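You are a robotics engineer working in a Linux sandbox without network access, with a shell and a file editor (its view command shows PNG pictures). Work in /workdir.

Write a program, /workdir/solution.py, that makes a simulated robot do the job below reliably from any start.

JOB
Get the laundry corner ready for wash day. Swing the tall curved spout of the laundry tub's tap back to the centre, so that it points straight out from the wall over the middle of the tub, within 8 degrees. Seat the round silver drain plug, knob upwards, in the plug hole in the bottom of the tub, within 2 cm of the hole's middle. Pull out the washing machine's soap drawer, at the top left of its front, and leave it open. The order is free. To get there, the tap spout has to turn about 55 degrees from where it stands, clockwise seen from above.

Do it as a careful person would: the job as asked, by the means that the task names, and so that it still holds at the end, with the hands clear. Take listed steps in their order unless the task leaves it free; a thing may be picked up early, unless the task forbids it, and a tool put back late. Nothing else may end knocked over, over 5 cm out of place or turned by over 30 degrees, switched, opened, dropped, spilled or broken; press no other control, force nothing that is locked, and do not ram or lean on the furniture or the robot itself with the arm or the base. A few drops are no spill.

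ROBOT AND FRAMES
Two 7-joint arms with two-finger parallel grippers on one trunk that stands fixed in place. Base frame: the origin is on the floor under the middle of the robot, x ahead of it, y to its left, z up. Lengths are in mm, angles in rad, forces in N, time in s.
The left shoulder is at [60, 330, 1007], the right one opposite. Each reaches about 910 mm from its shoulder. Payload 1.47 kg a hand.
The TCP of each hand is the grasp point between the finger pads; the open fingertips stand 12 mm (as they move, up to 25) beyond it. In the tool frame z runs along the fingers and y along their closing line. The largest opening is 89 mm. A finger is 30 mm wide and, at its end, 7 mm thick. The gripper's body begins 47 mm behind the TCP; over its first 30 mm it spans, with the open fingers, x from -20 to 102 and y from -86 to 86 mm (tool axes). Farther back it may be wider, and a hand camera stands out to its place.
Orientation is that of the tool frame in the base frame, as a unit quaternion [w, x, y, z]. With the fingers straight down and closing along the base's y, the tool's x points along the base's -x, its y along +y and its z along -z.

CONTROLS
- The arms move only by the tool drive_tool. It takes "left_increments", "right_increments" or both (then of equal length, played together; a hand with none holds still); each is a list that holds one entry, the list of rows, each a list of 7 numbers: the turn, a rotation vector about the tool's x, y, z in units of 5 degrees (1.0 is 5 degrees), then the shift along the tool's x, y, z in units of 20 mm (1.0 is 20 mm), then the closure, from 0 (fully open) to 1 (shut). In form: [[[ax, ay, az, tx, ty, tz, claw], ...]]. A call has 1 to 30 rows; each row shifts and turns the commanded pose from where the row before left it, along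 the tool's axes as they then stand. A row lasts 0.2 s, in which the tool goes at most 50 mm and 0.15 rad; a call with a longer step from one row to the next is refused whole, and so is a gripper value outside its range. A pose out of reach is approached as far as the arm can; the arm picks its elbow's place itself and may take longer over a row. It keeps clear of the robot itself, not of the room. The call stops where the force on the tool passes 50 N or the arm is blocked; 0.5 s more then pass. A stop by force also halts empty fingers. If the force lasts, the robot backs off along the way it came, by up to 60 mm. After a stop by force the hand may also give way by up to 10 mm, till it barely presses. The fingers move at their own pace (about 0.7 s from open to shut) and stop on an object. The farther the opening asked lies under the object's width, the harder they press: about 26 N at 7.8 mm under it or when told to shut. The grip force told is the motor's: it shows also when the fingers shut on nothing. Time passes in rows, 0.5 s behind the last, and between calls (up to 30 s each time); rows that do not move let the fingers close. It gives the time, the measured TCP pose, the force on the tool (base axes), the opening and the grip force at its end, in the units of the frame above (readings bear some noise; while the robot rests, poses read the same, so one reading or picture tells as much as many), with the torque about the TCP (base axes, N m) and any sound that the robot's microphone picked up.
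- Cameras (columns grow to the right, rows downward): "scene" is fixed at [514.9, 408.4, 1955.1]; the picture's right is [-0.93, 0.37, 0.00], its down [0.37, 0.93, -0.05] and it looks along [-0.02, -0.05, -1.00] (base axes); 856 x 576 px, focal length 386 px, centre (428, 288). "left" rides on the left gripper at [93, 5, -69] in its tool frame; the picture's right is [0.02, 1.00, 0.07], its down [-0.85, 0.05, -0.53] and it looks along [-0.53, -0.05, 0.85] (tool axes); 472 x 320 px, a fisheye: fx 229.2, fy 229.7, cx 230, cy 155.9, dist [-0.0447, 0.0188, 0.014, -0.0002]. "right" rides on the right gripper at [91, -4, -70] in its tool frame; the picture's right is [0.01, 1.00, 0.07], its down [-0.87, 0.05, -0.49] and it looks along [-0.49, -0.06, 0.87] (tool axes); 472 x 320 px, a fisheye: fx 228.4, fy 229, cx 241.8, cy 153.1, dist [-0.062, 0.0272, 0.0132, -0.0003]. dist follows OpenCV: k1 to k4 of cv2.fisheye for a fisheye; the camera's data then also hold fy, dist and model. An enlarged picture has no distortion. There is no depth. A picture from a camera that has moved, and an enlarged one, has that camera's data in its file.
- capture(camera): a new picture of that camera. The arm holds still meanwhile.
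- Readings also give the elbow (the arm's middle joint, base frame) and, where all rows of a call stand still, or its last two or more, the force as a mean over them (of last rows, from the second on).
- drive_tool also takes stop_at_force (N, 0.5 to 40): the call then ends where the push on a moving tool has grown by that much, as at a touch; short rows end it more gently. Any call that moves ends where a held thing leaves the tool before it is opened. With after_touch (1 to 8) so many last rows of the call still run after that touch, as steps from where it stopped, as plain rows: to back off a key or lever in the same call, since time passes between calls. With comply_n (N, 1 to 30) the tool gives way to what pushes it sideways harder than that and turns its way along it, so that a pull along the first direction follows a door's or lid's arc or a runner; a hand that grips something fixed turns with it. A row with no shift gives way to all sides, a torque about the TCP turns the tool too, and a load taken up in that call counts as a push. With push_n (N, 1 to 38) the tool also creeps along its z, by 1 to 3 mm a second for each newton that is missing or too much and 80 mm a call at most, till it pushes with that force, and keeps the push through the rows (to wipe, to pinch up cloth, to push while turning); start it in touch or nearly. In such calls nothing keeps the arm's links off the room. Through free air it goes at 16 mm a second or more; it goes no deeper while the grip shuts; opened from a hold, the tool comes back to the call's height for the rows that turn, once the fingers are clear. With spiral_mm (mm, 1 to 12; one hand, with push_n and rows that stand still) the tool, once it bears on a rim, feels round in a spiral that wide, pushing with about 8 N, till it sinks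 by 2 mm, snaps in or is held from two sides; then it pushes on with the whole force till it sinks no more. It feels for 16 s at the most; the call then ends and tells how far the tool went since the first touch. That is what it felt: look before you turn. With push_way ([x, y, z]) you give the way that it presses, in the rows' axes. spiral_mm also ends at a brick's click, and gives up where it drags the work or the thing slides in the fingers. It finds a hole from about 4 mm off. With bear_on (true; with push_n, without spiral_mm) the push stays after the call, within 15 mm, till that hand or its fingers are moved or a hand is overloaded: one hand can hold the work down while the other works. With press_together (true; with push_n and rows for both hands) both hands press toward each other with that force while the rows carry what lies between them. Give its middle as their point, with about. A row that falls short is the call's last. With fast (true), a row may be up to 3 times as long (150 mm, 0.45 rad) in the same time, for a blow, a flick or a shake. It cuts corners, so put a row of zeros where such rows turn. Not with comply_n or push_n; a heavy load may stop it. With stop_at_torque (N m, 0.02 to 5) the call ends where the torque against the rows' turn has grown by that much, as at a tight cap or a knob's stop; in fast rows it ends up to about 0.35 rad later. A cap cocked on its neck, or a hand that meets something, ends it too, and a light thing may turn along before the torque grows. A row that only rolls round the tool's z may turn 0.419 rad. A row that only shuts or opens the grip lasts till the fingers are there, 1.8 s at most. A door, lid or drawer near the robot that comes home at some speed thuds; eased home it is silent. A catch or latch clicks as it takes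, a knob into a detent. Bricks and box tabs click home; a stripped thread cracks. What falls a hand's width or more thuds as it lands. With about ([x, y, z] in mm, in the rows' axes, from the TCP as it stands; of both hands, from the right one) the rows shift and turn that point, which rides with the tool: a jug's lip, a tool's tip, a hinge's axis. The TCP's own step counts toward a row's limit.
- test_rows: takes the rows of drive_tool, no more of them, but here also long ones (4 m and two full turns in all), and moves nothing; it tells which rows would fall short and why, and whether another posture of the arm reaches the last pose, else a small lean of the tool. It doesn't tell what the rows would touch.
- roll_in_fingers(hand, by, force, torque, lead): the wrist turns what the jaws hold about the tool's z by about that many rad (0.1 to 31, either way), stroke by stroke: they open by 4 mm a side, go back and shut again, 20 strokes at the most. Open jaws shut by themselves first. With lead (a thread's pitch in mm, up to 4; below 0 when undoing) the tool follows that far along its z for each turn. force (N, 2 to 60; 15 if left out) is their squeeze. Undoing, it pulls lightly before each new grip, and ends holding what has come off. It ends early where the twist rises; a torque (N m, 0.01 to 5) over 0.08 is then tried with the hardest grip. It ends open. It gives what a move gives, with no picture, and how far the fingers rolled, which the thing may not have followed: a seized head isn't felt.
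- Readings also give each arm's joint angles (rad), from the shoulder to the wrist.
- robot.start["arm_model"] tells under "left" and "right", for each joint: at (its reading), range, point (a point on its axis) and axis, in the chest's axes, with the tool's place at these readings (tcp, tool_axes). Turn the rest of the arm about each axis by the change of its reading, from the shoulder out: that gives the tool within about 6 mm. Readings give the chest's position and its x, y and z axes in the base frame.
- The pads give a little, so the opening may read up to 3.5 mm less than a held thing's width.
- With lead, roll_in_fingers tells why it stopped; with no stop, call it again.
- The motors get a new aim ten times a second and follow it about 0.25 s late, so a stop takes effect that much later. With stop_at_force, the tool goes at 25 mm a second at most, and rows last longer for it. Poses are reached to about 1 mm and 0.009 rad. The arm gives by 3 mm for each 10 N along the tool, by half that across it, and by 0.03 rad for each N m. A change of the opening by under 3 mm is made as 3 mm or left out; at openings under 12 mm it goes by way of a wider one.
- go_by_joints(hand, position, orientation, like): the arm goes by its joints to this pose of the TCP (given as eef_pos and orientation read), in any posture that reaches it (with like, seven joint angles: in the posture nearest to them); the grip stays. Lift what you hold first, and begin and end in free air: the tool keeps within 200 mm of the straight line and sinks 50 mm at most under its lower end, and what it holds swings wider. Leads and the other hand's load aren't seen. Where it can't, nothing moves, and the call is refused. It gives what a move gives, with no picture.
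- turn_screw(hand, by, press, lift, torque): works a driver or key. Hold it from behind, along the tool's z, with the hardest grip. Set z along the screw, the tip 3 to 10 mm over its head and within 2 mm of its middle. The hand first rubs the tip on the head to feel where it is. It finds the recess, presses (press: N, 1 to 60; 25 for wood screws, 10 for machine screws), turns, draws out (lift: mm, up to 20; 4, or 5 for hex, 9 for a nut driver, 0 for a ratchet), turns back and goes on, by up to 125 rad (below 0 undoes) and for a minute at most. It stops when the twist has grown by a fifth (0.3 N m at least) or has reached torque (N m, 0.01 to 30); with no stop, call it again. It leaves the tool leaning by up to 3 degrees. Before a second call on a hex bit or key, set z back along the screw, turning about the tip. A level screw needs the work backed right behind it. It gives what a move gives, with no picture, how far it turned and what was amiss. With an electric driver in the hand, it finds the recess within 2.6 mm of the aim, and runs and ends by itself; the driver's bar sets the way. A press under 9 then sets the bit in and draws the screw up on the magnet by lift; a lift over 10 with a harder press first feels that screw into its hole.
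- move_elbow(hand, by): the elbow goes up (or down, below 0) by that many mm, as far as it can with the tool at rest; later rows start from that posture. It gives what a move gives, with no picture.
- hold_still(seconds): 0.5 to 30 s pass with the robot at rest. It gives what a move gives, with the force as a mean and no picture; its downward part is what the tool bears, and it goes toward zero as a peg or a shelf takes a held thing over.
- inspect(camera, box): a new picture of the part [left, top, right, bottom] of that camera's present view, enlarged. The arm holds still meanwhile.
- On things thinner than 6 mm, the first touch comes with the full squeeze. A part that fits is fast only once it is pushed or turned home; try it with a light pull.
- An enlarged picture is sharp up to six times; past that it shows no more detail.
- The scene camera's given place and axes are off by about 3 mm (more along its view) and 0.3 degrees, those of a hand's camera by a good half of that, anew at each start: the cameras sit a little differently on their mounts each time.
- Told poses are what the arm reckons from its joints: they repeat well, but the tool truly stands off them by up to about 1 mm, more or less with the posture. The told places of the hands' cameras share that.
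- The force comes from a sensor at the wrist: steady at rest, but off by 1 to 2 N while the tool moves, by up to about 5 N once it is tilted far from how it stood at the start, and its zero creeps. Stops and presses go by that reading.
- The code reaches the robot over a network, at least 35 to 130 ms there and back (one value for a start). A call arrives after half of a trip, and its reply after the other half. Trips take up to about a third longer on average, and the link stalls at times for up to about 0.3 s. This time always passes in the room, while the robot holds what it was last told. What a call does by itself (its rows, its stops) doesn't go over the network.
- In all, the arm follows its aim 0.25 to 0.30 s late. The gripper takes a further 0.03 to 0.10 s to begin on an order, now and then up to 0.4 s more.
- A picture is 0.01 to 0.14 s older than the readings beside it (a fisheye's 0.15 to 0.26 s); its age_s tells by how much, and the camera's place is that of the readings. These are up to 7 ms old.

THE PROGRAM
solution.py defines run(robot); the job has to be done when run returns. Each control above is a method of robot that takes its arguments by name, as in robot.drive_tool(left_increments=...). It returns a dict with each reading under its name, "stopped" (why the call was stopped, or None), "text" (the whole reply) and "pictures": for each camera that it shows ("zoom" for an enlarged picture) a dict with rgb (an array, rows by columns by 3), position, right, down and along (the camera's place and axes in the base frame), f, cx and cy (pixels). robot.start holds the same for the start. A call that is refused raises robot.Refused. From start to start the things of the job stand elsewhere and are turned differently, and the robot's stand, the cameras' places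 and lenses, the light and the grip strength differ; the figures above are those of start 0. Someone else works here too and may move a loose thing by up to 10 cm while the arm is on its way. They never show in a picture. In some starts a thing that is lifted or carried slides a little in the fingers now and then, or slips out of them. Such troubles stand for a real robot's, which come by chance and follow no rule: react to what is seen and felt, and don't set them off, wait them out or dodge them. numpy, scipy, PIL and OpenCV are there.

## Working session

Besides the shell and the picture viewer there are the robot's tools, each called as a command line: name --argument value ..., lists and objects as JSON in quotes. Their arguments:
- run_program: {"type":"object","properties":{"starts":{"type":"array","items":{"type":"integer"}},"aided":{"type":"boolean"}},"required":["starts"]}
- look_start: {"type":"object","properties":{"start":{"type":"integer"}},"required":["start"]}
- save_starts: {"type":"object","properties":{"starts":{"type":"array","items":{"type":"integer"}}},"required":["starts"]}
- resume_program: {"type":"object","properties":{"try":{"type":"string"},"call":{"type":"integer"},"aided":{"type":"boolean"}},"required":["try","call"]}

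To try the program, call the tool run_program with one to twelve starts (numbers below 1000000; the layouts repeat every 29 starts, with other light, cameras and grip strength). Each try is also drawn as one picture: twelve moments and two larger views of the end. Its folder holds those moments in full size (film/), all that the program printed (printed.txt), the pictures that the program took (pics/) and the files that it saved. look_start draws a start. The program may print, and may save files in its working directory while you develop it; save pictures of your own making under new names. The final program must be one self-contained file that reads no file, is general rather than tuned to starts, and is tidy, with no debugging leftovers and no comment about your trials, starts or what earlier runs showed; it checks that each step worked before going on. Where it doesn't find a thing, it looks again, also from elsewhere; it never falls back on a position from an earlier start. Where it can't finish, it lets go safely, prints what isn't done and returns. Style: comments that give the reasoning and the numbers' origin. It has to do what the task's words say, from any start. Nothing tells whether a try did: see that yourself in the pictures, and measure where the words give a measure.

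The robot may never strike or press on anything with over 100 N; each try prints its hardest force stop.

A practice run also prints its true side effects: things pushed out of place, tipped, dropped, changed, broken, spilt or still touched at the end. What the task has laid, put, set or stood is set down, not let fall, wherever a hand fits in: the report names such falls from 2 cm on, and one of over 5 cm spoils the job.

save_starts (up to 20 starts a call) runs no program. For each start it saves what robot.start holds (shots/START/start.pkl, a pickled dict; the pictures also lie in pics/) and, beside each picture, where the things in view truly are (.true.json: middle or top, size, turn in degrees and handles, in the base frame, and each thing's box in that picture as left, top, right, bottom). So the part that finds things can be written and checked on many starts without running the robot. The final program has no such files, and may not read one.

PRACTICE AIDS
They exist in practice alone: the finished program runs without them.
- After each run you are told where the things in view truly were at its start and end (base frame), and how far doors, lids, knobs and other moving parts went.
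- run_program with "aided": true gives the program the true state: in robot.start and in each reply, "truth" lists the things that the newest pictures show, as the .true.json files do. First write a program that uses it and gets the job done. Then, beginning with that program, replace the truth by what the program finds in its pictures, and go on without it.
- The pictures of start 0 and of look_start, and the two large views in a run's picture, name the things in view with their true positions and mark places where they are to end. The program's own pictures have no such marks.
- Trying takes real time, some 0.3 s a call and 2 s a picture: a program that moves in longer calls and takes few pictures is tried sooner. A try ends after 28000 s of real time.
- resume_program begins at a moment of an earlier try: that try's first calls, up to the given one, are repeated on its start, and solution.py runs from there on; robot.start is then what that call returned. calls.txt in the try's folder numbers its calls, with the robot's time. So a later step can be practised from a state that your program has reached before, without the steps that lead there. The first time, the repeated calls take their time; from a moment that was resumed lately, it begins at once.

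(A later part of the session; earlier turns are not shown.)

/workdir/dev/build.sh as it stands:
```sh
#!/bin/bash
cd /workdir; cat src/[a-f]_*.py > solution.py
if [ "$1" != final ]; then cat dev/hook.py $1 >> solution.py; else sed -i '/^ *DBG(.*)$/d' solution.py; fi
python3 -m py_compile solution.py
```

View /workdir/runs/022_start218/film.png

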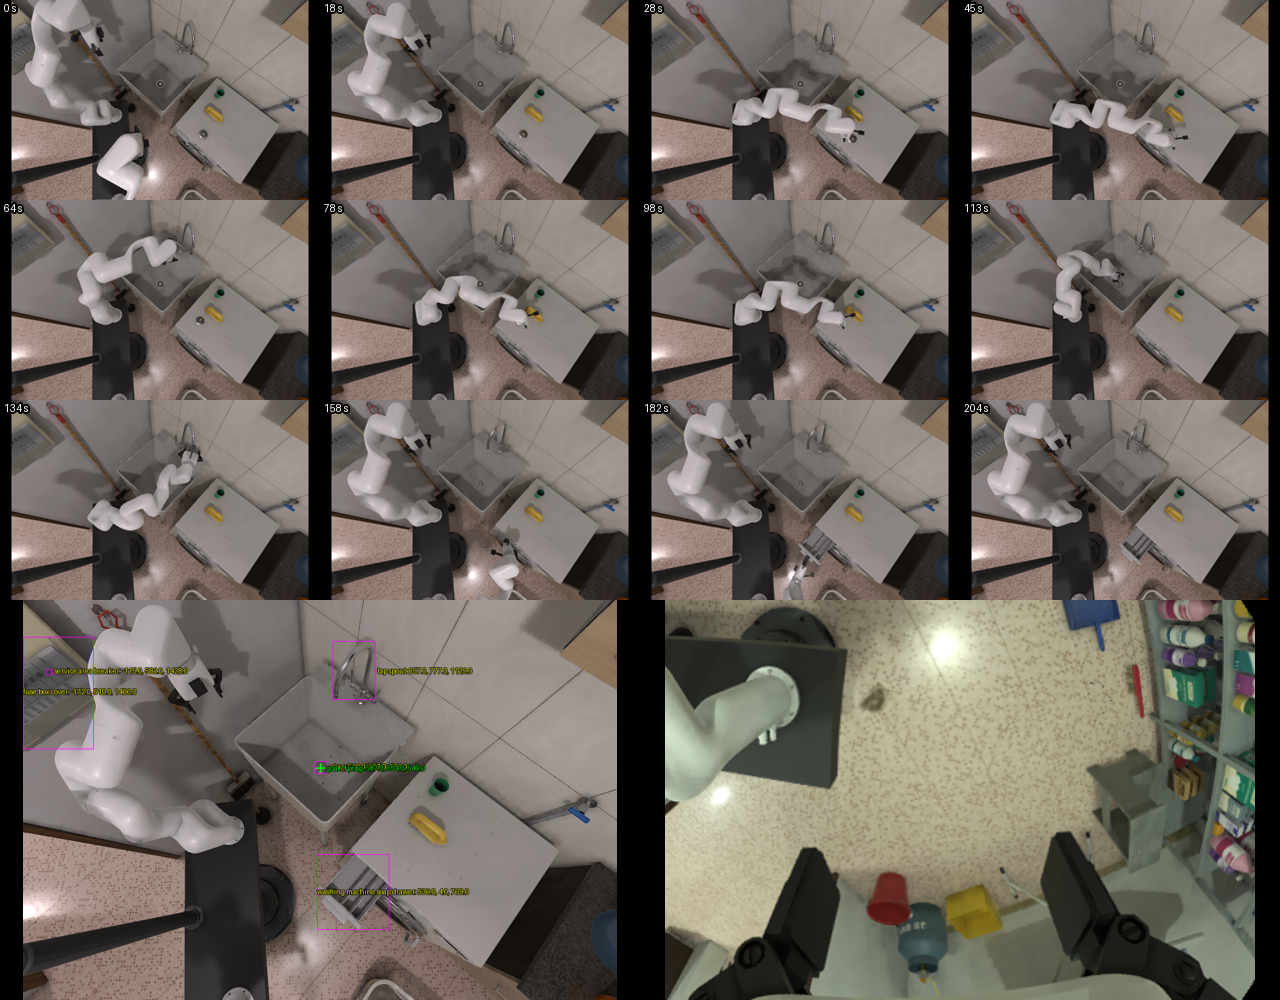

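run_program --starts '[224,225,226,227,228,1317,4242,20011,77777,314159,650123,999983]'

```text
start 224: the program ran to its end; ended at 132 s after 73 calls; force stops 0; side effects: none; picture: runs/023_start224/film.png
truly, at the start (base frame, mm): tap spout middle [722.0, 739.0, 1128.0], turned to 55.0 degrees (shut 0.0, open 60.0); plug middle [759.0, 183.0, 861.0], turned 158.0 degrees; laundry tub plug hole top [509.0, 636.0, 548.0], turned -48.0 degrees; washing machine soap drawer middle [715.0, 117.0, 768.0], slid to 0.0 (shut 0.0, open 200.0); service area breaker middle [-108.0, 535.0, 1427.0], turned to 28.0 degrees (shut -28.0, open 28.0); fuse box cover middle [-162.0, 460.0, 1405.0], turned to -0.0 degrees (shut 0.0, open 100.0)
truly, at the end (base frame, mm): tap spout middle [655.0, 765.0, 1128.0], turned to 0.4 degrees (shut 0.0, open 60.0); plug middle [509.0, 637.0, 562.0], turned 163.0 degrees; laundry tub plug hole top [509.0, 636.0, 548.0], turned -48.0 degrees; washing machine soap drawer middle [569.0, -12.0, 768.0], slid to 194.3 (shut 0.0, open 200.0); service area breaker middle [-108.0, 535.0, 1427.0], turned to 28.0 degrees (shut -28.0, open 28.0); fuse box cover middle [-162.0, 460.0, 1405.0], turned to -0.0 degrees (shut 0.0, open 100.0)
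truly, parts that move: tap spout turns from 0 (shut) to 60 (open) degrees: 55 at the start, 0.4 to 55 on the way, 0.4 at the end; washing machine soap drawer slides from 0 (shut) to 200 (open) mm: 0 at the start, 0 to 200 on the way, 194.3 at the end; service area breaker turns from -28 (shut) to 28 (open) degrees: 28 at the start, 28 to 28 on the way, 28 at the end; fuse box cover turns from 0 (shut) to 100 (open) degrees: -0 at the start, -0 to -0 on the way, -0 at the end; hot tap turns from 0 (shut) to 85 (open) degrees: 0 at the start, 0 to 0 on the way, 0 at the end; cold tap turns from 0 (shut) to 85 (open) degrees: 0 at the start, 0 to 0 on the way, 0 at the end; washing machine program dial turns from 0 (shut) to 315 (open) degrees: 0 at the start, 0 to 0 on the way, 0 at the end; washing machine power button slides from 0 (shut) to 2 (open) mm: -0 at the start, -0 to -0 on the way, -0 at the end
Done.

start 225: the program ran to its end; ended at 153 s after 83 calls; force stops 0; side effects: tub drain plug was dropped, not set down; picture: runs/023_start225/film.png
truly, at the start (base frame, mm): tap spout middle [638.0, 740.0, 1124.0], turned to 55.0 degrees (shut 0.0, open 60.0); plug middle [638.0, 108.0, 858.0], turned 155.0 degrees; laundry tub plug hole top [424.0, 640.0, 544.0], turned -49.0 degrees; washing machine soap drawer middle [599.0, 99.0, 764.0], slid to 28.7 (shut 0.0, open 200.0)
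truly, at the end (base frame, mm): tap spout middle [571.0, 767.0, 1124.0], turned to -0.3 degrees (shut 0.0, open 60.0); plug middle [426.0, 640.0, 558.0], turned 137.0 degrees; laundry tub plug hole top [424.0, 640.0, 544.0], turned -49.0 degrees; washing machine soap drawer middle [473.0, -9.0, 764.0], slid to 194.0 (shut 0.0, open 200.0)
truly, parts that move: tap spout turns from 0 (shut) to 60 (open) degrees: 55 at the start, -0.3 to 55 on the way, -0.3 at the end; washing machine soap drawer slides from 0 (shut) to 200 (open) mm: 28.7 at the start, 28.7 to 200 on the way, 194 at the end; cold tap turns from 0 (shut) to 85 (open) degrees: 0 at the start, 0 to 0 on the way, 0 at the end; hot tap turns from 0 (shut) to 85 (open) degrees: 0 at the start, 0 to 0 on the way, 0 at the end; washing machine program dial turns from 0 (shut) to 315 (open) degrees: 0 at the start, 0 to 0 on the way, 0 at the end; washing machine door turns from 0 (shut) to 130 (open) degrees: 0 at the start, 0 to 0 on the way, 0 at the end; washing machine power button slides from 0 (shut) to 2 (open) mm: -0 at the start, -0 to -0 on the way, -0 at the end
Setback: the plug slipped out of the fingers.
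Done.

start 226: the program ran to its end; ended at 137 s after 67 calls; force stops 0; side effects: none; picture: runs/023_start226/film.png
truly, at the start (base frame, mm): tap spout middle [645.0, 768.0, 1134.0], turned to 55.0 degrees (shut 0.0, open 60.0); plug middle [632.0, 159.0, 867.0], turned 115.0 degrees; laundry tub plug hole top [429.0, 674.0, 554.0], turned -51.0 degrees; washing machine soap drawer middle [589.0, 128.0, 773.0], slid to 28.8 (shut 0.0, open 200.0)
truly, at the end (base frame, mm): tap spout middle [580.0, 796.0, 1134.0], turned to 0.2 degrees (shut 0.0, open 60.0); plug middle [432.0, 677.0, 567.0], turned 135.0 degrees; laundry tub plug hole top [429.0, 674.0, 554.0], turned -51.0 degrees; washing machine soap drawer middle [461.0, 24.0, 773.0], slid to 193.9 (shut 0.0, open 200.0)
truly, parts that move: tap spout turns from 0 (shut) to 60 (open) degrees: 55 at the start, 0.2 to 55.9 on the way, 0.2 at the end; washing machine soap drawer slides from 0 (shut) to 200 (open) mm: 28.8 at the start, 28.8 to 199.9 on the way, 193.9 at the end; cold tap turns from 0 (shut) to 85 (open) degrees: 0 at the start, 0 to 0 on the way, 0 at the end; hot tap turns from 0 (shut) to 85 (open) degrees: 0 at the start, 0 to 0 on the way, 0 at the end; washing machine program dial turns from 0 (shut) to 315 (open) degrees: 0 at the start, 0 to 0 on the way, 0 at the end; washing machine door turns from 0 (shut) to 130 (open) degrees: 0 at the start, 0 to 0 on the way, 0 at the end; washing machine power button slides from 0 (shut) to 2 (open) mm: -0 at the start, -0 to -0 on the way, -0 at the end
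Done.

start 227: the program ran to its end; ended at 124 s after 66 calls; force stops 0; side effects: none; picture: runs/023_start227/film.png
truly, at the start (base frame, mm): tap spout middle [615.0, 810.0, 1136.0], turned to 55.0 degrees (shut 0.0, open 60.0); plug middle [797.0, 432.0, 870.0], turned 28.0 degrees; laundry tub plug hole top [411.0, 692.0, 556.0], turned -44.0 degrees; washing machine soap drawer middle [627.0, 162.0, 776.0], slid to 37.3 (shut 0.0, open 200.0); fuse box cover middle [-246.0, 467.0, 1413.0], turned to -0.0 degrees (shut 0.0, open 100.0)
truly, at the end (base frame, mm): tap spout middle [547.0, 830.0, 1136.0], turned to 1.2 degrees (shut 0.0, open 60.0); plug middle [414.0, 691.0, 570.0], turned 18.0 degrees; laundry tub plug hole top [411.0, 692.0, 556.0], turned -44.0 degrees; washing machine soap drawer middle [519.0, 51.0, 776.0], slid to 192.4 (shut 0.0, open 200.0)
truly, parts that move: tap spout turns from 0 (shut) to 60 (open) degrees: 55 at the start, 1.2 to 56.1 on the way, 1.2 at the end; washing machine soap drawer slides from 0 (shut) to 200 (open) mm: 37.3 at the start, 37.3 to 199.6 on the way, 192.4 at the end; fuse box cover turns from 0 (shut) to 100 (open) degrees: -0 at the start, -0 to -0 on the way, -0 at the end; cold tap turns from 0 (shut) to 85 (open) degrees: 0 at the start, 0 to 0 on the way, 0 at the end; hot tap turns from 0 (shut) to 85 (open) degrees: 0 at the start, 0 to 0 on the way, 0 at the end; washing machine program dial turns from 0 (shut) to 315 (open) degrees: 0 at the start, 0 to 0 on the way, 0 at the end; washing machine power button slides from 0 (shut) to 2 (open) mm: -0 at the start, -0 to -0 on the way, -0 at the end; washing machine door turns from 0 (shut) to 130 (open) degrees: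 0 at the start, 0 to 0 on the way, 0 at the end
Done.

start 228: the program ran to its end; ended at 188 s after 107 calls; force stops 0; side effects: none; picture: runs/023_start228/film.png
truly, at the start (base frame, mm): tap spout middle [581.0, 829.0, 1125.0], turned to 55.0 degrees (shut 0.0, open 60.0); plug middle [704.0, 65.0, 858.0], turned -55.0 degrees; laundry tub plug hole top [375.0, 713.0, 545.0], turned -45.0 degrees; washing machine soap drawer middle [611.0, 207.0, 765.0], slid to 0.0 (shut 0.0, open 200.0)
truly, at the end (base frame, mm): tap spout middle [512.0, 851.0, 1125.0], turned to -0.3 degrees (shut 0.0, open 60.0); plug middle [377.0, 713.0, 559.0], turned -63.0 degrees; laundry tub plug hole top [375.0, 713.0, 545.0], turned -45.0 degrees; washing machine soap drawer middle [474.0, 70.0, 765.0], slid to 192.9 (shut 0.0, open 200.0)
truly, parts that move: tap spout turns from 0 (shut) to 60 (open) degrees: 55 at the start, -0.3 to 55 on the way, -0.3 at the end; washing machine soap drawer slides from 0 (shut) to 200 (open) mm: 0 at the start, 0 to 199.3 on the way, 192.9 at the end; cold tap turns from 0 (shut) to 85 (open) degrees: 0 at the start, 0 to 0 on the way, 0 at the end; hot tap turns from 0 (shut) to 85 (open) degrees: 0 at the start, 0 to 0 on the way, 0 at the end; washing machine program dial turns from 0 (shut) to 315 (open) degrees: 0 at the start, 0 to 0 on the way, 0 at the end; washing machine door turns from 0 (shut) to 130 (open) degrees: 0 at the start, 0 to 0 on the way, 0 at the end
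Done.

start 1317: the program ran to its end; ended at 198 s after 110 calls; force stops 0; side effects: none; picture: runs/023_start1317/film.png
truly, at the start (base frame, mm): tap spout middle [994.0, 343.0, 1123.0], turned to 55.0 degrees (shut 0.0, open 60.0); plug middle [690.0, -474.0, 856.0], turned -91.0 degrees; laundry tub plug hole top [762.0, 383.0, 543.0], turned -84.0 degrees; washing machine soap drawer middle [600.0, -161.0, 762.0], slid to 25.2 (shut 0.0, open 200.0)
truly, at the end (base frame, mm): tap spout middle [955.0, 404.0, 1123.0], turned to -0.8 degrees (shut 0.0, open 60.0); plug middle [765.0, 387.0, 556.0], turned -82.0 degrees; laundry tub plug hole top [762.0, 383.0, 543.0], turned -84.0 degrees; washing machine soap drawer middle [432.0, -179.0, 762.0], slid to 194.2 (shut 0.0, open 200.0)
truly, parts that move: tap spout turns from 0 (shut) to 60 (open) degrees: 55 at the start, -0.8 to 55 on the way, -0.8 at the end; washing machine soap drawer slides from 0 (shut) to 200 (open) mm: 25.2 at the start, 24.7 to 200 on the way, 194.2 at the end; hot tap turns from 0 (shut) to 85 (open) degrees: 0 at the start, 0 to 0 on the way, 0 at the end; cold tap turns from 0 (shut) to 85 (open) degrees: 0 at the start, 0 to 0 on the way, 0 at the end; washing machine program dial turns from 0 (shut) to 315 (open) degrees: 0 at the start, 0 to 0 on the way, 0 at the end; washer water valve turns from 0 (shut) to 90 (open) degrees: 0 at the start, 0 to 0 on the way, 0 at the end; washing machine door turns from 0 (shut) to 130 (open) degrees: 0 at the start, 0 to 0 on the way, 0 at the end
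Done.

start 4242: the program ran to its end; ended at 205 s after 113 calls; force stops 0; side effects: none; picture: runs/023_start4242/film.png
truly, at the start (base frame, mm): tap spout middle [958.0, 209.0, 1128.0], turned to 55.0 degrees (shut 0.0, open 60.0); plug middle [793.0, -199.0, 861.0], turned 23.0 degrees; laundry tub plug hole top [727.0, 258.0, 548.0], turned -86.0 degrees; washing machine soap drawer middle [535.0, -280.0, 767.0], slid to 33.7 (shut 0.0, open 200.0)
truly, at the end (base frame, mm): tap spout middle [921.0, 268.0, 1128.0], turned to 1.5 degrees (shut 0.0, open 60.0); plug middle [726.0, 260.0, 561.0], turned 24.0 degrees; laundry tub plug hole top [727.0, 258.0, 548.0], turned -86.0 degrees; washing machine soap drawer middle [375.0, -290.0, 767.0], slid to 193.8 (shut 0.0, open 200.0)
truly, parts that move: tap spout turns from 0 (shut) to 60 (open) degrees: 55 at the start, 1.5 to 55.2 on the way, 1.5 at the end; washing machine soap drawer slides from 0 (shut) to 200 (open) mm: 33.7 at the start, 33.7 to 200 on the way, 193.8 at the end; hot tap turns from 0 (shut) to 85 (open) degrees: 0 at the start, 0 to 0 on the way, 0 at the end; cold tap turns from 0 (shut) to 85 (open) degrees: 0 at the start, 0 to 0 on the way, 0 at the end; washing machine program dial turns from 0 (shut) to 315 (open) degrees: 0 at the start, 0 to 0 on the way, 0 at the end; washing machine door turns from 0 (shut) to 130 (open) degrees: 0 at the start, 0 to 0 on the way, 0 at the end; washing machine power button slides from 0 (shut) to 2 (open) mm: -0 at the start, -0 to -0 on the way, -0 at the end
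Done.

start 20011: the program ran to its end; ended at 155 s after 89 calls; force stops 0; side effects: none; picture: runs/023_start20011/film.png
truly, at the start (base frame, mm): tap spout middle [762.0, 696.0, 1140.0], turned to 55.0 degrees (shut 0.0, open 60.0); plug middle [828.0, -80.0, 873.0], turned 37.0 degrees; laundry tub plug hole top [546.0, 600.0, 560.0], turned -50.0 degrees; washing machine soap drawer middle [732.0, 73.0, 780.0], slid to 0.0 (shut 0.0, open 200.0); service area breaker middle [-75.0, 521.0, 1439.0], turned to 28.0 degrees (shut -28.0, open 28.0); fuse box cover middle [-132.0, 448.0, 1417.0], turned to -0.0 degrees (shut 0.0, open 100.0)
truly, at the end (base frame, mm): tap spout middle [695.0, 724.0, 1140.0], turned to -0.0 degrees (shut 0.0, open 60.0); plug middle [549.0, 600.0, 574.0], turned 64.0 degrees; laundry tub plug hole top [546.0, 600.0, 560.0], turned -50.0 degrees; washing machine soap drawer middle [582.0, -50.0, 780.0], slid to 194.3 (shut 0.0, open 200.0); service area breaker middle [-75.0, 521.0, 1439.0], turned to 28.0 degrees (shut -28.0, open 28.0); fuse box cover middle [-132.0, 448.0, 1417.0], turned to -0.0 degrees (shut 0.0, open 100.0)
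truly, parts that move: tap spout turns from 0 (shut) to 60 (open) degrees: 55 at the start, 0 to 55.1 on the way, -0 at the end; washing machine soap drawer slides from 0 (shut) to 200 (open) mm: 0 at the start, 0 to 200 on the way, 194.3 at the end; service area breaker turns from -28 (shut) to 28 (open) degrees: 28 at the start, 28 to 28 on the way, 28 at the end; fuse box cover turns from 0 (shut) to 100 (open) degrees: -0 at the start, -0 to -0 on the way, -0 at the end; cold tap turns from 0 (shut) to 85 (open) degrees: 0 at the start, 0 to 0 on the way, 0 at the end; hot tap turns from 0 (shut) to 85 (open) degrees: 0 at the start, 0 to 0 on the way, 0 at the end; washing machine program dial turns from 0 (shut) to 315 (open) degrees: 0 at the start, 0 to 0 on the way, 0 at the end; washing machine power button slides from 0 (shut) to 2 (open) mm: -0 at the start, -0 to -0 on the way, -0 at the end
Done.

start 77777: the program ran to its end; ended at 126 s after 64 calls; force stops 0; side effects: none; picture: runs/023_start77777/film.png
truly, at the start (base frame, mm): tap spout middle [602.0, 792.0, 1132.0], turned to 55.0 degrees (shut 0.0, open 60.0); plug middle [725.0, 7.0, 865.0], turned 135.0 degrees; laundry tub plug hole top [393.0, 682.0, 552.0], turned -47.0 degrees; washing machine soap drawer middle [613.0, 169.0, 771.0], slid to 0.0 (shut 0.0, open 200.0)
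truly, at the end (base frame, mm): tap spout middle [534.0, 815.0, 1132.0], turned to 0.4 degrees (shut 0.0, open 60.0); plug middle [393.0, 684.0, 566.0], turned 117.0 degrees; laundry tub plug hole top [393.0, 682.0, 552.0], turned -47.0 degrees; washing machine soap drawer middle [472.0, 36.0, 771.0], slid to 194.2 (shut 0.0, open 200.0)
truly, parts that move: tap spout turns from 0 (shut) to 60 (open) degrees: 55 at the start, 0.4 to 55 on the way, 0.4 at the end; washing machine soap drawer slides from 0 (shut) to 200 (open) mm: 0 at the start, 0 to 200 on the way, 194.2 at the end; cold tap turns from 0 (shut) to 85 (open) degrees: 0 at the start, 0 to 0 on the way, 0 at the end; hot tap turns from 0 (shut) to 85 (open) degrees: 0 at the start, 0 to 0 on the way, 0 at the end; washing machine program dial turns from 0 (shut) to 315 (open) degrees: 0 at the start, 0 to 0 on the way, 0 at the end; washing machine power button slides from 0 (shut) to 2 (open) mm: -0 at the start, -0 to -0 on the way, -0 at the end; washing machine start button slides from 0 (shut) to 2 (open) mm: -0 at the start, -0 to -0 on the way, -0 at the end; washing machine door turns from 0 (shut) to 130 (open) degrees: 0 at the start, 0 to 0 on the way, 0 at the end
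Done.

start 314159: the program ran to its end; ended at 132 s after 71 calls; force stops 0; side effects: none; picture: runs/023_start314159/film.png
truly, at the start (base frame, mm): tap spout middle [607.0, 852.0, 1131.0], turned to 55.0 degrees (shut 0.0, open 60.0); plug middle [759.0, 289.0, 865.0], turned 131.0 degrees; laundry tub plug hole top [404.0, 731.0, 551.0], turned -44.0 degrees; washing machine soap drawer middle [632.0, 210.0, 771.0], slid to 29.0 (shut 0.0, open 200.0)
truly, at the end (base frame, mm): tap spout middle [538.0, 872.0, 1131.0], turned to -0.1 degrees (shut 0.0, open 60.0); plug middle [406.0, 735.0, 565.0], turned 103.0 degrees; laundry tub plug hole top [404.0, 731.0, 551.0], turned -44.0 degrees; washing machine soap drawer middle [517.0, 90.0, 771.0], slid to 194.7 (shut 0.0, open 200.0)
truly, parts that move: tap spout turns from 0 (shut) to 60 (open) degrees: 55 at the start, -0.1 to 55 on the way, -0.1 at the end; washing machine soap drawer slides from 0 (shut) to 200 (open) mm: 29 at the start, 28.9 to 200 on the way, 194.7 at the end; cold tap turns from 0 (shut) to 85 (open) degrees: 0 at the start, 0 to 0 on the way, 0 at the end; hot tap turns from 0 (shut) to 85 (open) degrees: 0 at the start, 0 to 0 on the way, 0 at the end; washing machine program dial turns from 0 (shut) to 315 (open) degrees: 0 at the start, 0 to 0 on the way, 0 at the end; washing machine power button slides from 0 (shut) to 2 (open) mm: -0 at the start, -0 to -0 on the way, -0 at the end; washing machine door turns from 0 (shut) to 130 (open) degrees: 0 at the start, 0 to 0 on the way, 0 at the end
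Done.

start 650123: the program ran to its end; ended at 353 s after 245 calls; force stops 0; side effects: tub drain plug tipped; tub drain plug was dropped, not set down; picture: runs/023_start650123/film.png
truly, at the start (base frame, mm): tap spout middle [762.0, 696.0, 1120.0], turned to 55.0 degrees (shut 0.0, open 60.0); plug middle [828.0, -80.0, 854.0], turned 37.0 degrees; laundry tub plug hole top [546.0, 600.0, 540.0], turned -50.0 degrees; washing machine soap drawer middle [710.0, 55.0, 760.0], slid to 29.1 (shut 0.0, open 200.0); fuse box cover middle [-132.0, 448.0, 1397.0], turned to -0.0 degrees (shut 0.0, open 100.0)
truly, at the end (base frame, mm): tap spout middle [695.0, 724.0, 1120.0], turned to -0.4 degrees (shut 0.0, open 60.0); plug middle [616.0, 329.0, 7.0], turned -68.0 degrees; laundry tub plug hole top [546.0, 600.0, 540.0], turned -50.0 degrees; washing machine soap drawer middle [583.0, -50.0, 760.0], slid to 193.8 (shut 0.0, open 200.0); fuse box cover middle [-132.0, 448.0, 1397.0], turned to -0.0 degrees (shut 0.0, open 100.0)
truly, parts that move: tap spout turns from 0 (shut) to 60 (open) degrees: 55 at the start, -0.4 to 55 on the way, -0.4 at the end; washing machine soap drawer slides from 0 (shut) to 200 (open) mm: 29.1 at the start, 25.8 to 199.6 on the way, 193.8 at the end; fuse box cover turns from 0 (shut) to 100 (open) degrees: -0 at the start, -0 to -0 on the way, -0 at the end; hot tap turns from 0 (shut) to 85 (open) degrees: 0 at the start, 0 to 0 on the way, 0 at the end; cold tap turns from 0 (shut) to 85 (open) degrees: 0 at the start, 0 to 0 on the way, 0 at the end; washing machine program dial turns from 0 (shut) to 315 (open) degrees: 0 at the start, 0 to 0 on the way, 0 at the end; washing machine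 door turns from 0 (shut) to 130 (open) degrees: 0 at the start, 0 to 0 on the way, 0 at the end; washing machine power button slides from 0 (shut) to 2 (open) mm: -0 at the start, -0 to -0 on the way, -0 at the end
Setback: the plug slipped out of the fingers.
Setback: no upright plug is to be seen on the machine or in the tub.
Setback: no upright plug is to be seen on the machine or in the tub.
Setback: no upright plug is to be seen on the machine or in the tub.
Setback: no upright plug is to be seen on the machine or in the tub.
Setback: no upright plug is to be seen on the machine or in the tub.
Setback: no upright plug is to be seen on the machine or in the tub.
Setback: no upright plug is to be seen on the machine or in the tub.
Setback: no upright plug is to be seen on the machine or in the tub.
Setback: no upright plug is to be seen on the machine or in the tub.
Not done: seating the plug (no upright plug is to be seen on the machine or in the tub).

start 999983: the program ran to its end; ended at 189 s after 107 calls; force stops 0; side effects: none; picture: runs/023_start999983/film.png
truly, at the start (base frame, mm): tap spout middle [961.0, 163.0, 1125.0], turned to 55.0 degrees (shut 0.0, open 60.0); plug middle [520.0, -292.0, 858.0], turned 88.0 degrees; laundry tub plug hole top [733.0, 223.0, 545.0], turned -89.0 degrees; washing machine soap drawer middle [520.0, -305.0, 764.0], slid to 29.4 (shut 0.0, open 200.0)
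truly, at the end (base frame, mm): tap spout middle [927.0, 225.0, 1125.0], turned to 0.8 degrees (shut 0.0, open 60.0); plug middle [733.0, 223.0, 558.0], turned 47.0 degrees; laundry tub plug hole top [733.0, 223.0, 545.0], turned -89.0 degrees; washing machine soap drawer middle [355.0, -308.0, 764.0], slid to 194.3 (shut 0.0, open 200.0)
truly, parts that move: tap spout turns from 0 (shut) to 60 (open) degrees: 55 at the start, 0.8 to 55 on the way, 0.8 at the end; washing machine soap drawer slides from 0 (shut) to 200 (open) mm: 29.4 at the start, 29.4 to 200 on the way, 194.3 at the end; hot tap turns from 0 (shut) to 85 (open) degrees: 0 at the start, 0 to 0 on the way, 0 at the end; cold tap turns from 0 (shut) to 85 (open) degrees: 0 at the start, 0 to 0 on the way, 0 at the end; washing machine program dial turns from 0 (shut) to 315 (open) degrees: 0 at the start, 0 to 0 on the way, 0 at the end; washing machine door turns from 0 (shut) to 130 (open) degrees: 0 at the start, 0 to 0 on the way, 0 at the end
Done.
```

View /workdir/runs/023_start225/film.png

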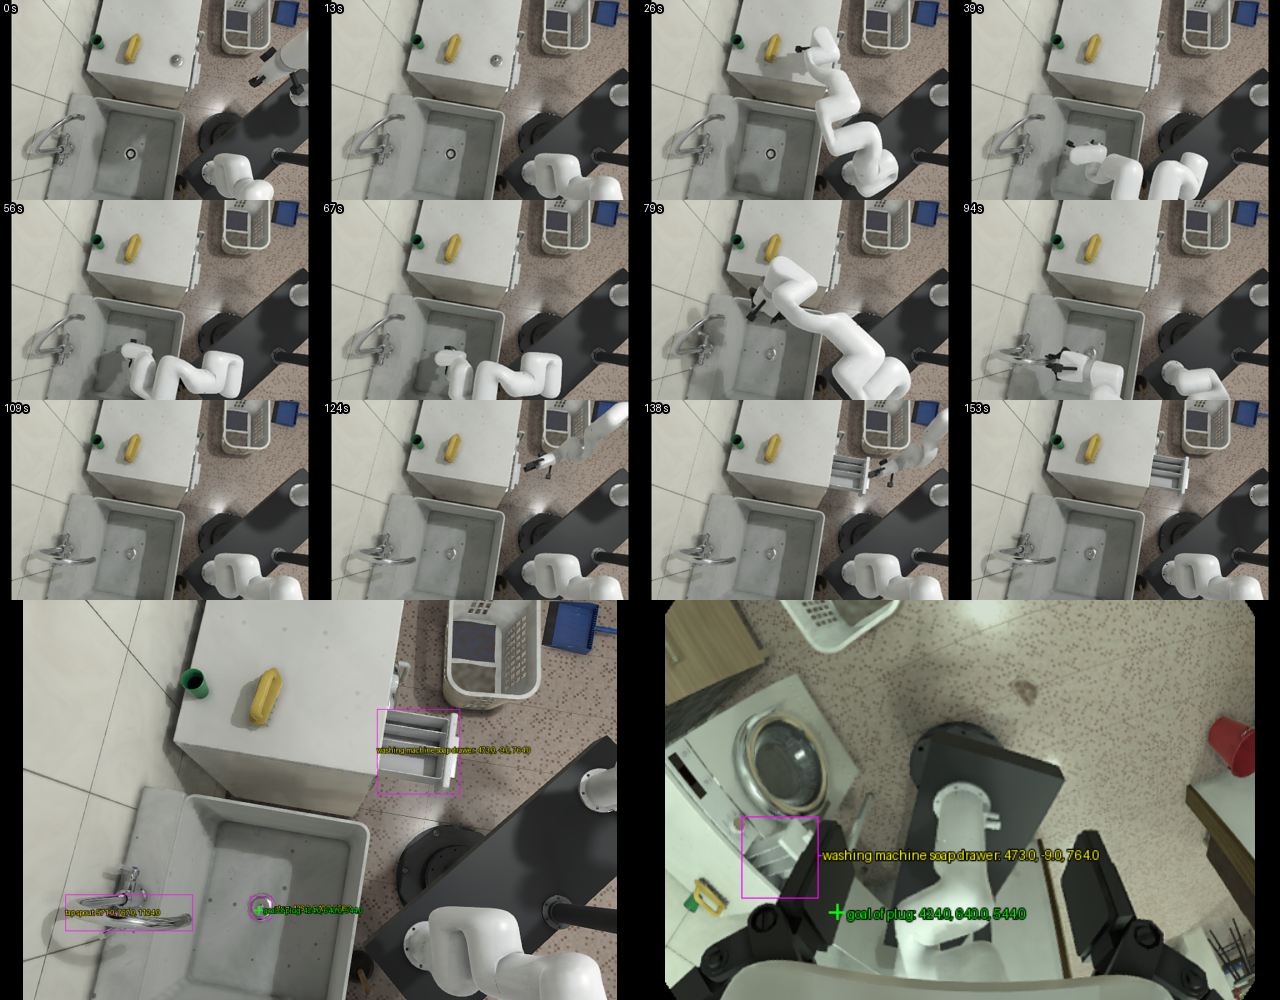

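View /workdir/runs/023_start650123/film.png

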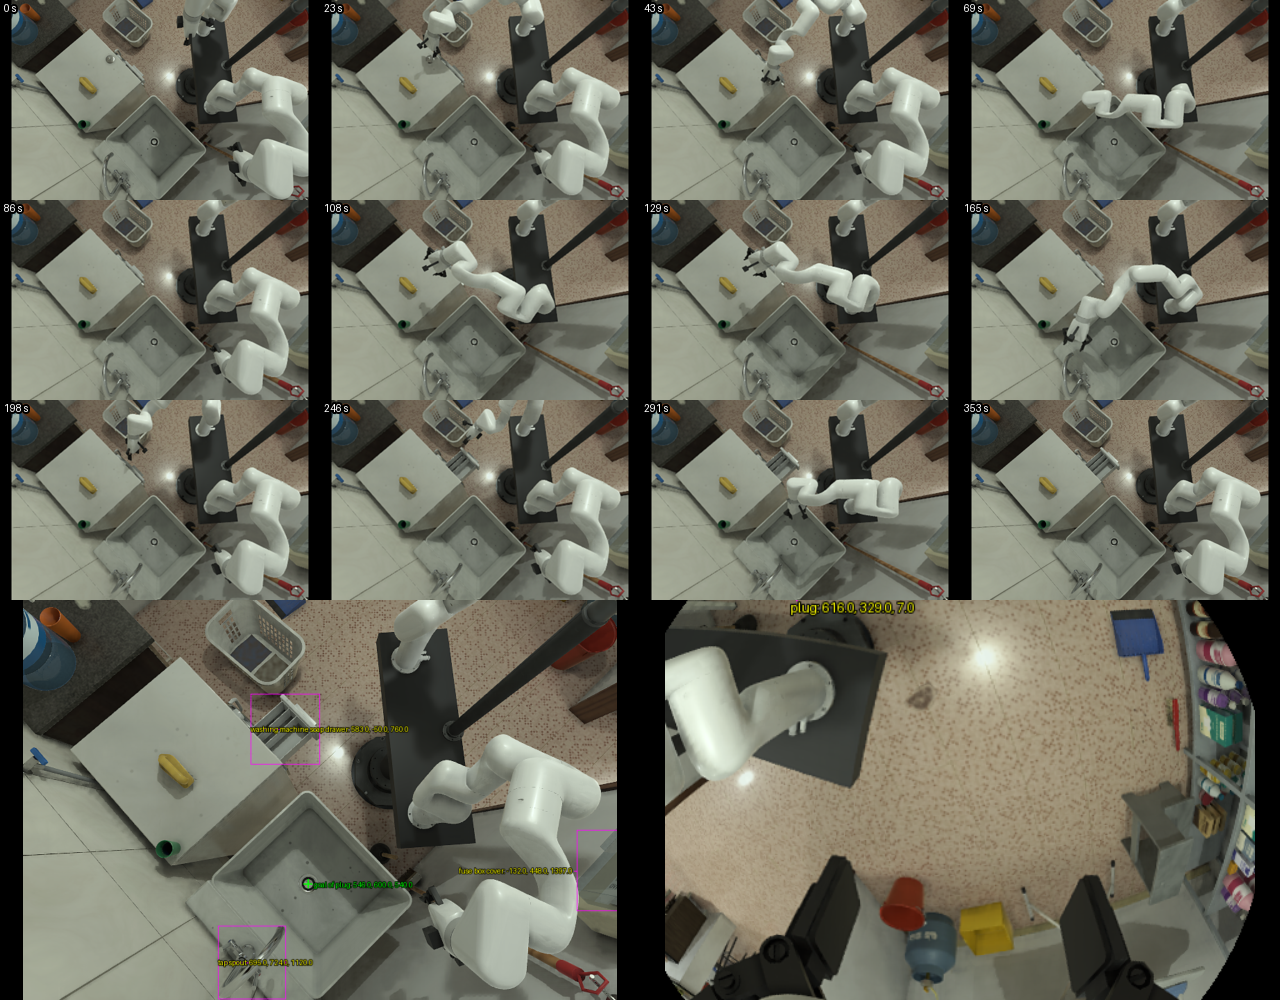

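```bash
cd /workdir && cat dev/hook.py dev/lg.sh; sed -n 10,45p runs/023_start225/calls.txt | tr '\n' ';'; echo; sed -n 10,70p runs/023_start650123/calls.txt | tr '\n' ';'; echo; grep -l "slipped" runs/*/printed.txt
```

```text
# ======== development hook
import time as _time, pickle as _pickle
np.set_printoptions(precision=1, suppress=True, linewidth=200)
TRUTH = {}
_LOG = []
def DBG(*a):
    _LOG.append(' '.join(('%.2f' % x if isinstance(x, (float, np.floating)) else str(x)) for x in a))
class _Spy:
    def __init__(s, r):
        s._r = r; s.start = r.start; s.Refused = r.Refused; s._t(r.start); s.n = 0; s.q = {h: r.start[h + '_joint angles'] for h in HANDS}
    def _t(s, r):
        for t in r.get('truth') or []: TRUTH[t['name']] = t
    def __getattr__(s, k):
        def f(**kw):
            s.n += 1
            try: r = getattr(s._r, k)(**kw)
            except s.Refused as e:
                DBG('  #%d' % s.n, k, 'REFUSED', e); raise
            s._t(r)
            h = kw.get('hand') or ('left' if 'left_increments' in kw else 'right')
            if k in ('drive_tool', 'go_by_joints'):
                extra = [l for l in r['text'].split('\n') if not l.startswith(('left', 'right', 'chest', 'time'))]
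                DBG('  #%d' % s.n, k[:5], h[0], 't', r['time'], 'p', np.array(r[h + '_eef_pos']), 'F', np.array(r[h + '_wrist_force']), 'w', r[h + '_width'], 'q', np.array(r[h + '_joint angles']), 'dq %.2f' % abs(np.array(r[h + '_joint angles']) - kw['like']).max() if 'like' in kw else '', *(['!!'] + extra if extra else []))
                if 'like' in kw and abs(np.array(r[h + '_joint angles']) - kw['like']).max() > 0.15:
                    DBG('LIKE', h, s.q[h], np.round(kw['like'], 3).tolist(), r[h + '_joint angles'])
                s.q[h] = r[h + '_joint angles']
            else:
                DBG('  #%d' % s.n, k, kw, [(t['name'][-6:], t.get('now', t.get('centre')), t.get('tilt')) for t in r.get('truth') or [] if t['name'] in ('plug', 'tap spout', 'washing machine soap drawer')])
            return r
        return f
_run = run
def run(robot):
    try: _run(_Spy(robot))
    finally:
        open('log.txt', 'w').write('\n'.join(_LOG) + '\n')
#!/bin/bash
# compact log: lg.sh RUN [from to]
sed -E "s/ q \[[^]]*\]//; s/\{'camera': '([a-z]+)', 'box': [^}]*\}/\1/; s/ +/ /g; s/\[ /[/g" /workdir/runs/$1/log.txt | sed -n "${2:-1},${3:-999}p" | cut -c1-${W:-170}
10 19.3 s go_by_joints;11 19.3 s inspect;12 21.6 s drive_tool;13 21.6 s inspect;14 22.9 s drive_tool;15 26.5 s drive_tool;16 27.3 s drive_tool;17 28.9 s drive_tool;18 30.4 s drive_tool;19 34.4 s drive_tool;20 35.2 s drive_tool;21 36.9 s drive_tool;22 39.5 s drive_tool;23 41.1 s drive_tool;24 44.2 s go_by_joints;25 44.3 s inspect;26 44.4 s inspect;27 49.9 s go_by_joints;28 50.0 s inspect;29 51.6 s drive_tool;30 51.6 s inspect;31 52.9 s drive_tool;32 56.4 s drive_tool;33 57.2 s drive_tool;34 58.8 s drive_tool;35 60.2 s drive_tool;36 61.4 s drive_tool;37 62.2 s drive_tool;38 65.6 s drive_tool;39 67.2 s drive_tool;40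 68.6 s drive_tool;41 70.0 s drive_tool;42 70.1 s inspect;43 73.0 s go_by_joints;44 73.3 s inspect;45 77.4 s go_by_joints;
10 17.1 s go_by_joints;11 17.2 s inspect;12 21.6 s go_by_joints;13 23.2 s go_by_joints;14 23.4 s inspect;15 24.9 s drive_tool;16 25.0 s inspect;17 26.8 s drive_tool;18 30.0 s drive_tool;19 30.9 s drive_tool;20 32.5 s drive_tool;21 33.9 s drive_tool;22 36.5 s drive_tool;23 38.2 s drive_tool;24 41.4 s drive_tool;25 43.1 s drive_tool;26 44.7 s drive_tool;27 46.4 s drive_tool;28 46.6 s inspect;29 50.8 s go_by_joints;30 52.4 s go_by_joints;31 54.0 s go_by_joints;32 56.2 s go_by_joints;33 56.4 s inspect;34 58.6 s drive_tool;35 58.7 s inspect;36 60.0 s drive_tool;37 63.3 s drive_tool;38 64.1 s drive_tool;39 65.9 s drive_tool;40 67.2 s drive_tool;41 68.6 s drive_tool;42 69.5 s drive_tool;43 71.1 s drive_tool;44 73.7 s drive_tool;45 75.4 s drive_tool;46 77.9 s go_by_joints;47 78.1 s inspect;48 78.3 s inspect;49 80.2 s go_by_joints;50 81.7 s go_by_joints;51 81.8 s inspect;52 83.4 s go_by_joints;53 85.7 s go_by_joints;54 87.3 s go_by_joints;55 88.8 s go_by_joints;56 88.9 s inspect;57 90.9 s go_by_joints;58 91.0 s inspect;59 93.4 s go_by_joints;60 93.5 s inspect;61 96.0 s go_by_joints;62 98.2 s go_by_joints;63 98.3 s inspect;64 98.7 s inspect;65 100.4 s go_by_joints;66 101.9 s go_by_joints;67 102.0 s inspect;68 103.7 s go_by_joints;69 105.3 s go_by_joints;70 106.8 s go_by_joints;
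runs/013_start12/printed.txt
runs/016_start2/printed.txt
runs/016_start41/printed.txt
runs/017_start122/printed.txt
runs/017_start130/printed.txt
runs/019_start137/printed.txt
runs/021_start205/printed.txt
runs/022_start215/printed.txt
runs/022_start218/printed.txt
runs/023_start225/printed.txt
runs/023_start650123/printed.txt
```

```bash
cd /workdir && for r in 013_start12 016_start2 016_start41 017_start122 017_start130 019_start137; do echo == $r; sed -E "s/ q \[[^]]*\]//; s/ +/ /g" runs/$r/log.txt | grep -n -i -B4 "left the\|leaves\|slipp\|lost" | cut -c1-420 | head -14; done; dev/build.sh
```

```text
== 013_start12
25- #16 drive l t 36.10 p [666.7 277.4 888.4] F [ 0. -0.3 0.6] w 44.90 !! stopped in row 13 (left hand): the force on the tool changed by as much as was asked; the commanded pose now lies on the row's line, as far along as the tool got
26-felt [ 0.1 -0.4 -3.7]
27- #17 drive l t 36.90 p [666.5 277.5 892.8] F [-0.2 -0.4 -0.1] w 44.90 
28- #18 drive l t 38.50 p [666.5 277.5 892.9] F [-0.1 0. 0. ] w 20.30 
29: #19 drive l t 39.60 p [666.9 277.5 937.4] F [ 0.2 -0.3 0. ] w 0.00 !! stopped in row 3 (left hand): the held thing left the tool; the commanded pose is now the measured one
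== 016_start2
30-felt [-0.1 -0. -4. ]
31- #23 drive r t 34.30 p [ 689.3 -282.6 880.6] F [ 0.2 -0.3 -0.1] w 44.80 
32- #24 drive r t 35.90 p [ 689.4 -282.7 880.6] F [ 0.3 -0.5 0. ] w 20.40 
33- #25 drive r t 37.10 p [ 688.7 -282.8 925.2] F [ 0.1 -0.3 -0.4] w 20.40 
34: #26 drive r t 38.10 p [ 596.9 -224.3 926.1] F [ 0. -0.3 0.3] w 0.00 !! stopped in row 4 (right hand): the held thing left the tool; the commanded pose is now the measured one
== 016_start41
27-felt [ 0.3 0.4 -1.2]
28- #20 drive r t 35.40 p [ 687.2 -473.1 889.6] F [ 0. -0.2 0. ] w 44.90 
29- #21 drive r t 37.30 p [ 687.2 -473.1 889.8] F [ 0. -0.4 -0.1] w 20.40 
30- #22 drive r t 38.60 p [ 687.4 -473. 931.2] F [ 0.2 -0.1 -0.9] w 20.40 
31: #23 drive r t 41.40 p [ 600.9 -102.1 917.1] F [-0.4 -0.5 0. ] w 0.00 !! stopped in row 10 (right hand): the held thing left the tool; the commanded pose is now the measured one
--
50-felt [ 0.1 0.1 -1.5]
51- #38 drive l t 67.50 p [ 606.7 -119.2 891.4] F [-0.1 0. 0.4] w 44.90 
52- #39 drive l t 69.20 p [ 606.6 -119.1 891.1] F [-0.4 -0.1 0.2] w 19.90 
53- #40 drive l t 70.50 p [ 606.5 -119.1 933.7] F [-0.2 0. 0. ] w 13.90 
54: #41 drive l t 71.30 p [ 608.2 -113.6 933.4] F [-0.1 -0.2 0.1] w 0.00 !! stopped in row 1 (left hand): the held thing left the tool; the commanded pose is now the measured one
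== 017_start122
25- #18 drive l t 34.20 p [823.9 90.3 883.4] F [-0.7 0.9 0.5] w 44.80 !! stopped in row 15 (left hand): the force on the tool changed by as much as was asked; the commanded pose now lies on the row's line, as far along as the tool got
26-felt [ 0.4 0.1 -9.1]
27- #19 drive l t 35.20 p [823.8 90.4 887.6] F [-0.4 1.1 -0.1] w 44.80 
28- #20 drive l t 36.60 p [823.9 90.5 887.5] F [-0.3 1.4 -0.4] w 20.50 
29: #21 drive l t 38.00 p [823.3 90. 936.7] F [-0.7 1.1 -0.1] w 0.00 !! stopped in row 4 (left hand): the held thing left the tool; the commanded pose is now the measured one
--
48- #36 drive l t 64.20 p [822.1 89.7 883.5] F [-0.3 1. -0.1] w 44.30 !! stopped in row 15 (left hand): the force on the tool changed by as much as was asked; the commanded pose now lies on the row's line, as far along as the tool got
49-felt [ 0.2 0.3 -9. ]
50- #37 drive l t 65.10 p [822. 89.5 887.6] F [-0.7 0.9 -0.5] w 44.30 
51- #38 drive l t 66.70 p [822. 89.6 887.4] F [-0.9 1.5 -0.5] w 20.00 
52: #39 drive l t 68.20 p [821.6 89.8 936.3] F [-0.7 1.1 -0.8] w 0.00 !! stopped in row 4 (left hand): the held thing left the tool; the commanded pose is now the measured one
== 017_start130
22- #15 drive l t 23.20 p [799.2 210.9 892.2] F [-0.4 0.4 0.8] w 44.80 !! stopped in row 15 (left hand): the force on the tool changed by as much as was asked; the commanded pose now lies on the row's line, as far along as the tool got
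23-felt [ 1. 0. -7.7]
24- #16 drive l t 24.00 p [798.6 211.5 896.5] F [-0.4 0.4 0.2] w 44.80 
25- #17 drive l t 25.40 p [798.7 211.4 896.4] F [-0.5 0.5 -0.1] w 20.80 
26: #18 drive l t 26.90 p [798.9 211.9 944.6] F [-0.1 0.4 0. ] w 0.00 !! stopped in row 4 (left hand): the held thing left the tool; the commanded pose is now the measured one
== 019_start137
39- #27 drive l t 47.60 p [808.6 170. 886.5] F [-0.4 0.4 1. ] w 44.90 !! stopped in row 15 (left hand): the force on the tool changed by as much as was asked; the commanded pose now lies on the row's line, as far along as the tool got
40-felt [ 0. 0.3 -7.2]
41- #28 drive l t 48.40 p [808.4 169.9 890.6] F [ 0. -0.1 -0.2] w 44.90 
42- #29 drive l t 50.00 p [808.3 170.1 890.6] F [-0.3 0.5 0.4] w 20.40 
43: #30 drive l t 51.50 p [808.6 169.9 938.3] F [0.2 0. 0.1] w 0.00 !! stopped in row 4 (left hand): the held thing left the tool; the commanded pose is now the measured one
--
62- #44 drive l t 74.80 p [810.8 168. 886.3] F [-0.3 0.4 1.3] w 44.90 !! stopped in row 15 (left hand): the force on the tool changed by as much as was asked; the commanded pose now lies on the row's line, as far along as the tool got
63-felt [ 0.5 0. -7.4]
64- #45 drive l t 75.80 p [811.4 168.2 890.3] F [-0.1 0.2 0. ] w 44.90 
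65- #46 drive l t 77.40 p [811.4 168.4 890.1] F [0.3 0.5 0. ] w 20.10 
66: #47 drive l t 78.80 p [811.2 167.9 938.3] F [-0.3 -0.1 0. ] w 0.00 !! stopped in row 4 (left hand): the held thing left the tool; the commanded pose is now the measured one
```

run_program --starts '[225,650123]' --aided true

```text
start 225: the program ran to its end; ended at 141 s after 78 calls; force stops 0; side effects: none; picture: runs/024_start225/film.png
truly, at the start (base frame, mm): tap spout middle [638.0, 740.0, 1124.0], turned to 55.0 degrees (shut 0.0, open 60.0); plug middle [638.0, 108.0, 858.0], turned 155.0 degrees; laundry tub plug hole top [424.0, 640.0, 544.0], turned -49.0 degrees; washing machine soap drawer middle [599.0, 99.0, 764.0], slid to 28.7 (shut 0.0, open 200.0)
truly, at the end (base frame, mm): tap spout middle [571.0, 768.0, 1124.0], turned to -0.7 degrees (shut 0.0, open 60.0); plug middle [424.0, 640.0, 558.0], turned 160.0 degrees; laundry tub plug hole top [424.0, 640.0, 544.0], turned -49.0 degrees; washing machine soap drawer middle [473.0, -9.0, 764.0], slid to 194.4 (shut 0.0, open 200.0)
truly, parts that move: tap spout turns from 0 (shut) to 60 (open) degrees: 55 at the start, -0.7 to 55 on the way, -0.7 at the end; washing machine soap drawer slides from 0 (shut) to 200 (open) mm: 28.7 at the start, 28.7 to 200 on the way, 194.4 at the end; cold tap turns from 0 (shut) to 85 (open) degrees: 0 at the start, 0 to 0 on the way, 0 at the end; hot tap turns from 0 (shut) to 85 (open) degrees: 0 at the start, 0 to 0 on the way, 0 at the end; washing machine program dial turns from 0 (shut) to 315 (open) degrees: 0 at the start, 0 to 0 on the way, 0 at the end; washing machine door turns from 0 (shut) to 130 (open) degrees: 0 at the start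, 0 to 0 on the way, 0 at the end; washing machine power button slides from 0 (shut) to 2 (open) mm: -0 at the start, -0 to -0 on the way, -0 at the end
Done.

start 650123: the program ran to its end; ended at 163 s after 88 calls; force stops 0; side effects: none; picture: runs/024_start650123/film.png
truly, at the start (base frame, mm): tap spout middle [762.0, 696.0, 1120.0], turned to 55.0 degrees (shut 0.0, open 60.0); plug middle [828.0, -80.0, 854.0], turned 37.0 degrees; laundry tub plug hole top [546.0, 600.0, 540.0], turned -50.0 degrees; washing machine soap drawer middle [710.0, 55.0, 760.0], slid to 29.1 (shut 0.0, open 200.0); fuse box cover middle [-132.0, 448.0, 1397.0], turned to -0.0 degrees (shut 0.0, open 100.0)
truly, at the end (base frame, mm): tap spout middle [695.0, 724.0, 1120.0], turned to -0.3 degrees (shut 0.0, open 60.0); plug middle [546.0, 601.0, 554.0], turned 65.0 degrees; laundry tub plug hole top [546.0, 600.0, 540.0], turned -50.0 degrees; washing machine soap drawer middle [582.0, -51.0, 760.0], slid to 194.6 (shut 0.0, open 200.0); fuse box cover middle [-132.0, 448.0, 1397.0], turned to -0.0 degrees (shut 0.0, open 100.0)
truly, parts that move: tap spout turns from 0 (shut) to 60 (open) degrees: 55 at the start, -0.3 to 55 on the way, -0.3 at the end; washing machine soap drawer slides from 0 (shut) to 200 (open) mm: 29.1 at the start, 28.4 to 199.9 on the way, 194.6 at the end; fuse box cover turns from 0 (shut) to 100 (open) degrees: -0 at the start, -0 to -0 on the way, -0 at the end; hot tap turns from 0 (shut) to 85 (open) degrees: 0 at the start, 0 to 0 on the way, 0 at the end; cold tap turns from 0 (shut) to 85 (open) degrees: 0 at the start, 0 to 0 on the way, 0 at the end; washing machine program dial turns from 0 (shut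) to 315 (open) degrees: 0 at the start, 0 to 0 on the way, 0 at the end; washing machine door turns from 0 (shut) to 130 (open) degrees: 0 at the start, 0 to 0 on the way, 0 at the end; washing machine power button slides from 0 (shut) to 2 (open) mm: -0 at the start, -0 to -0 on the way, -0 at the end
Done.
```

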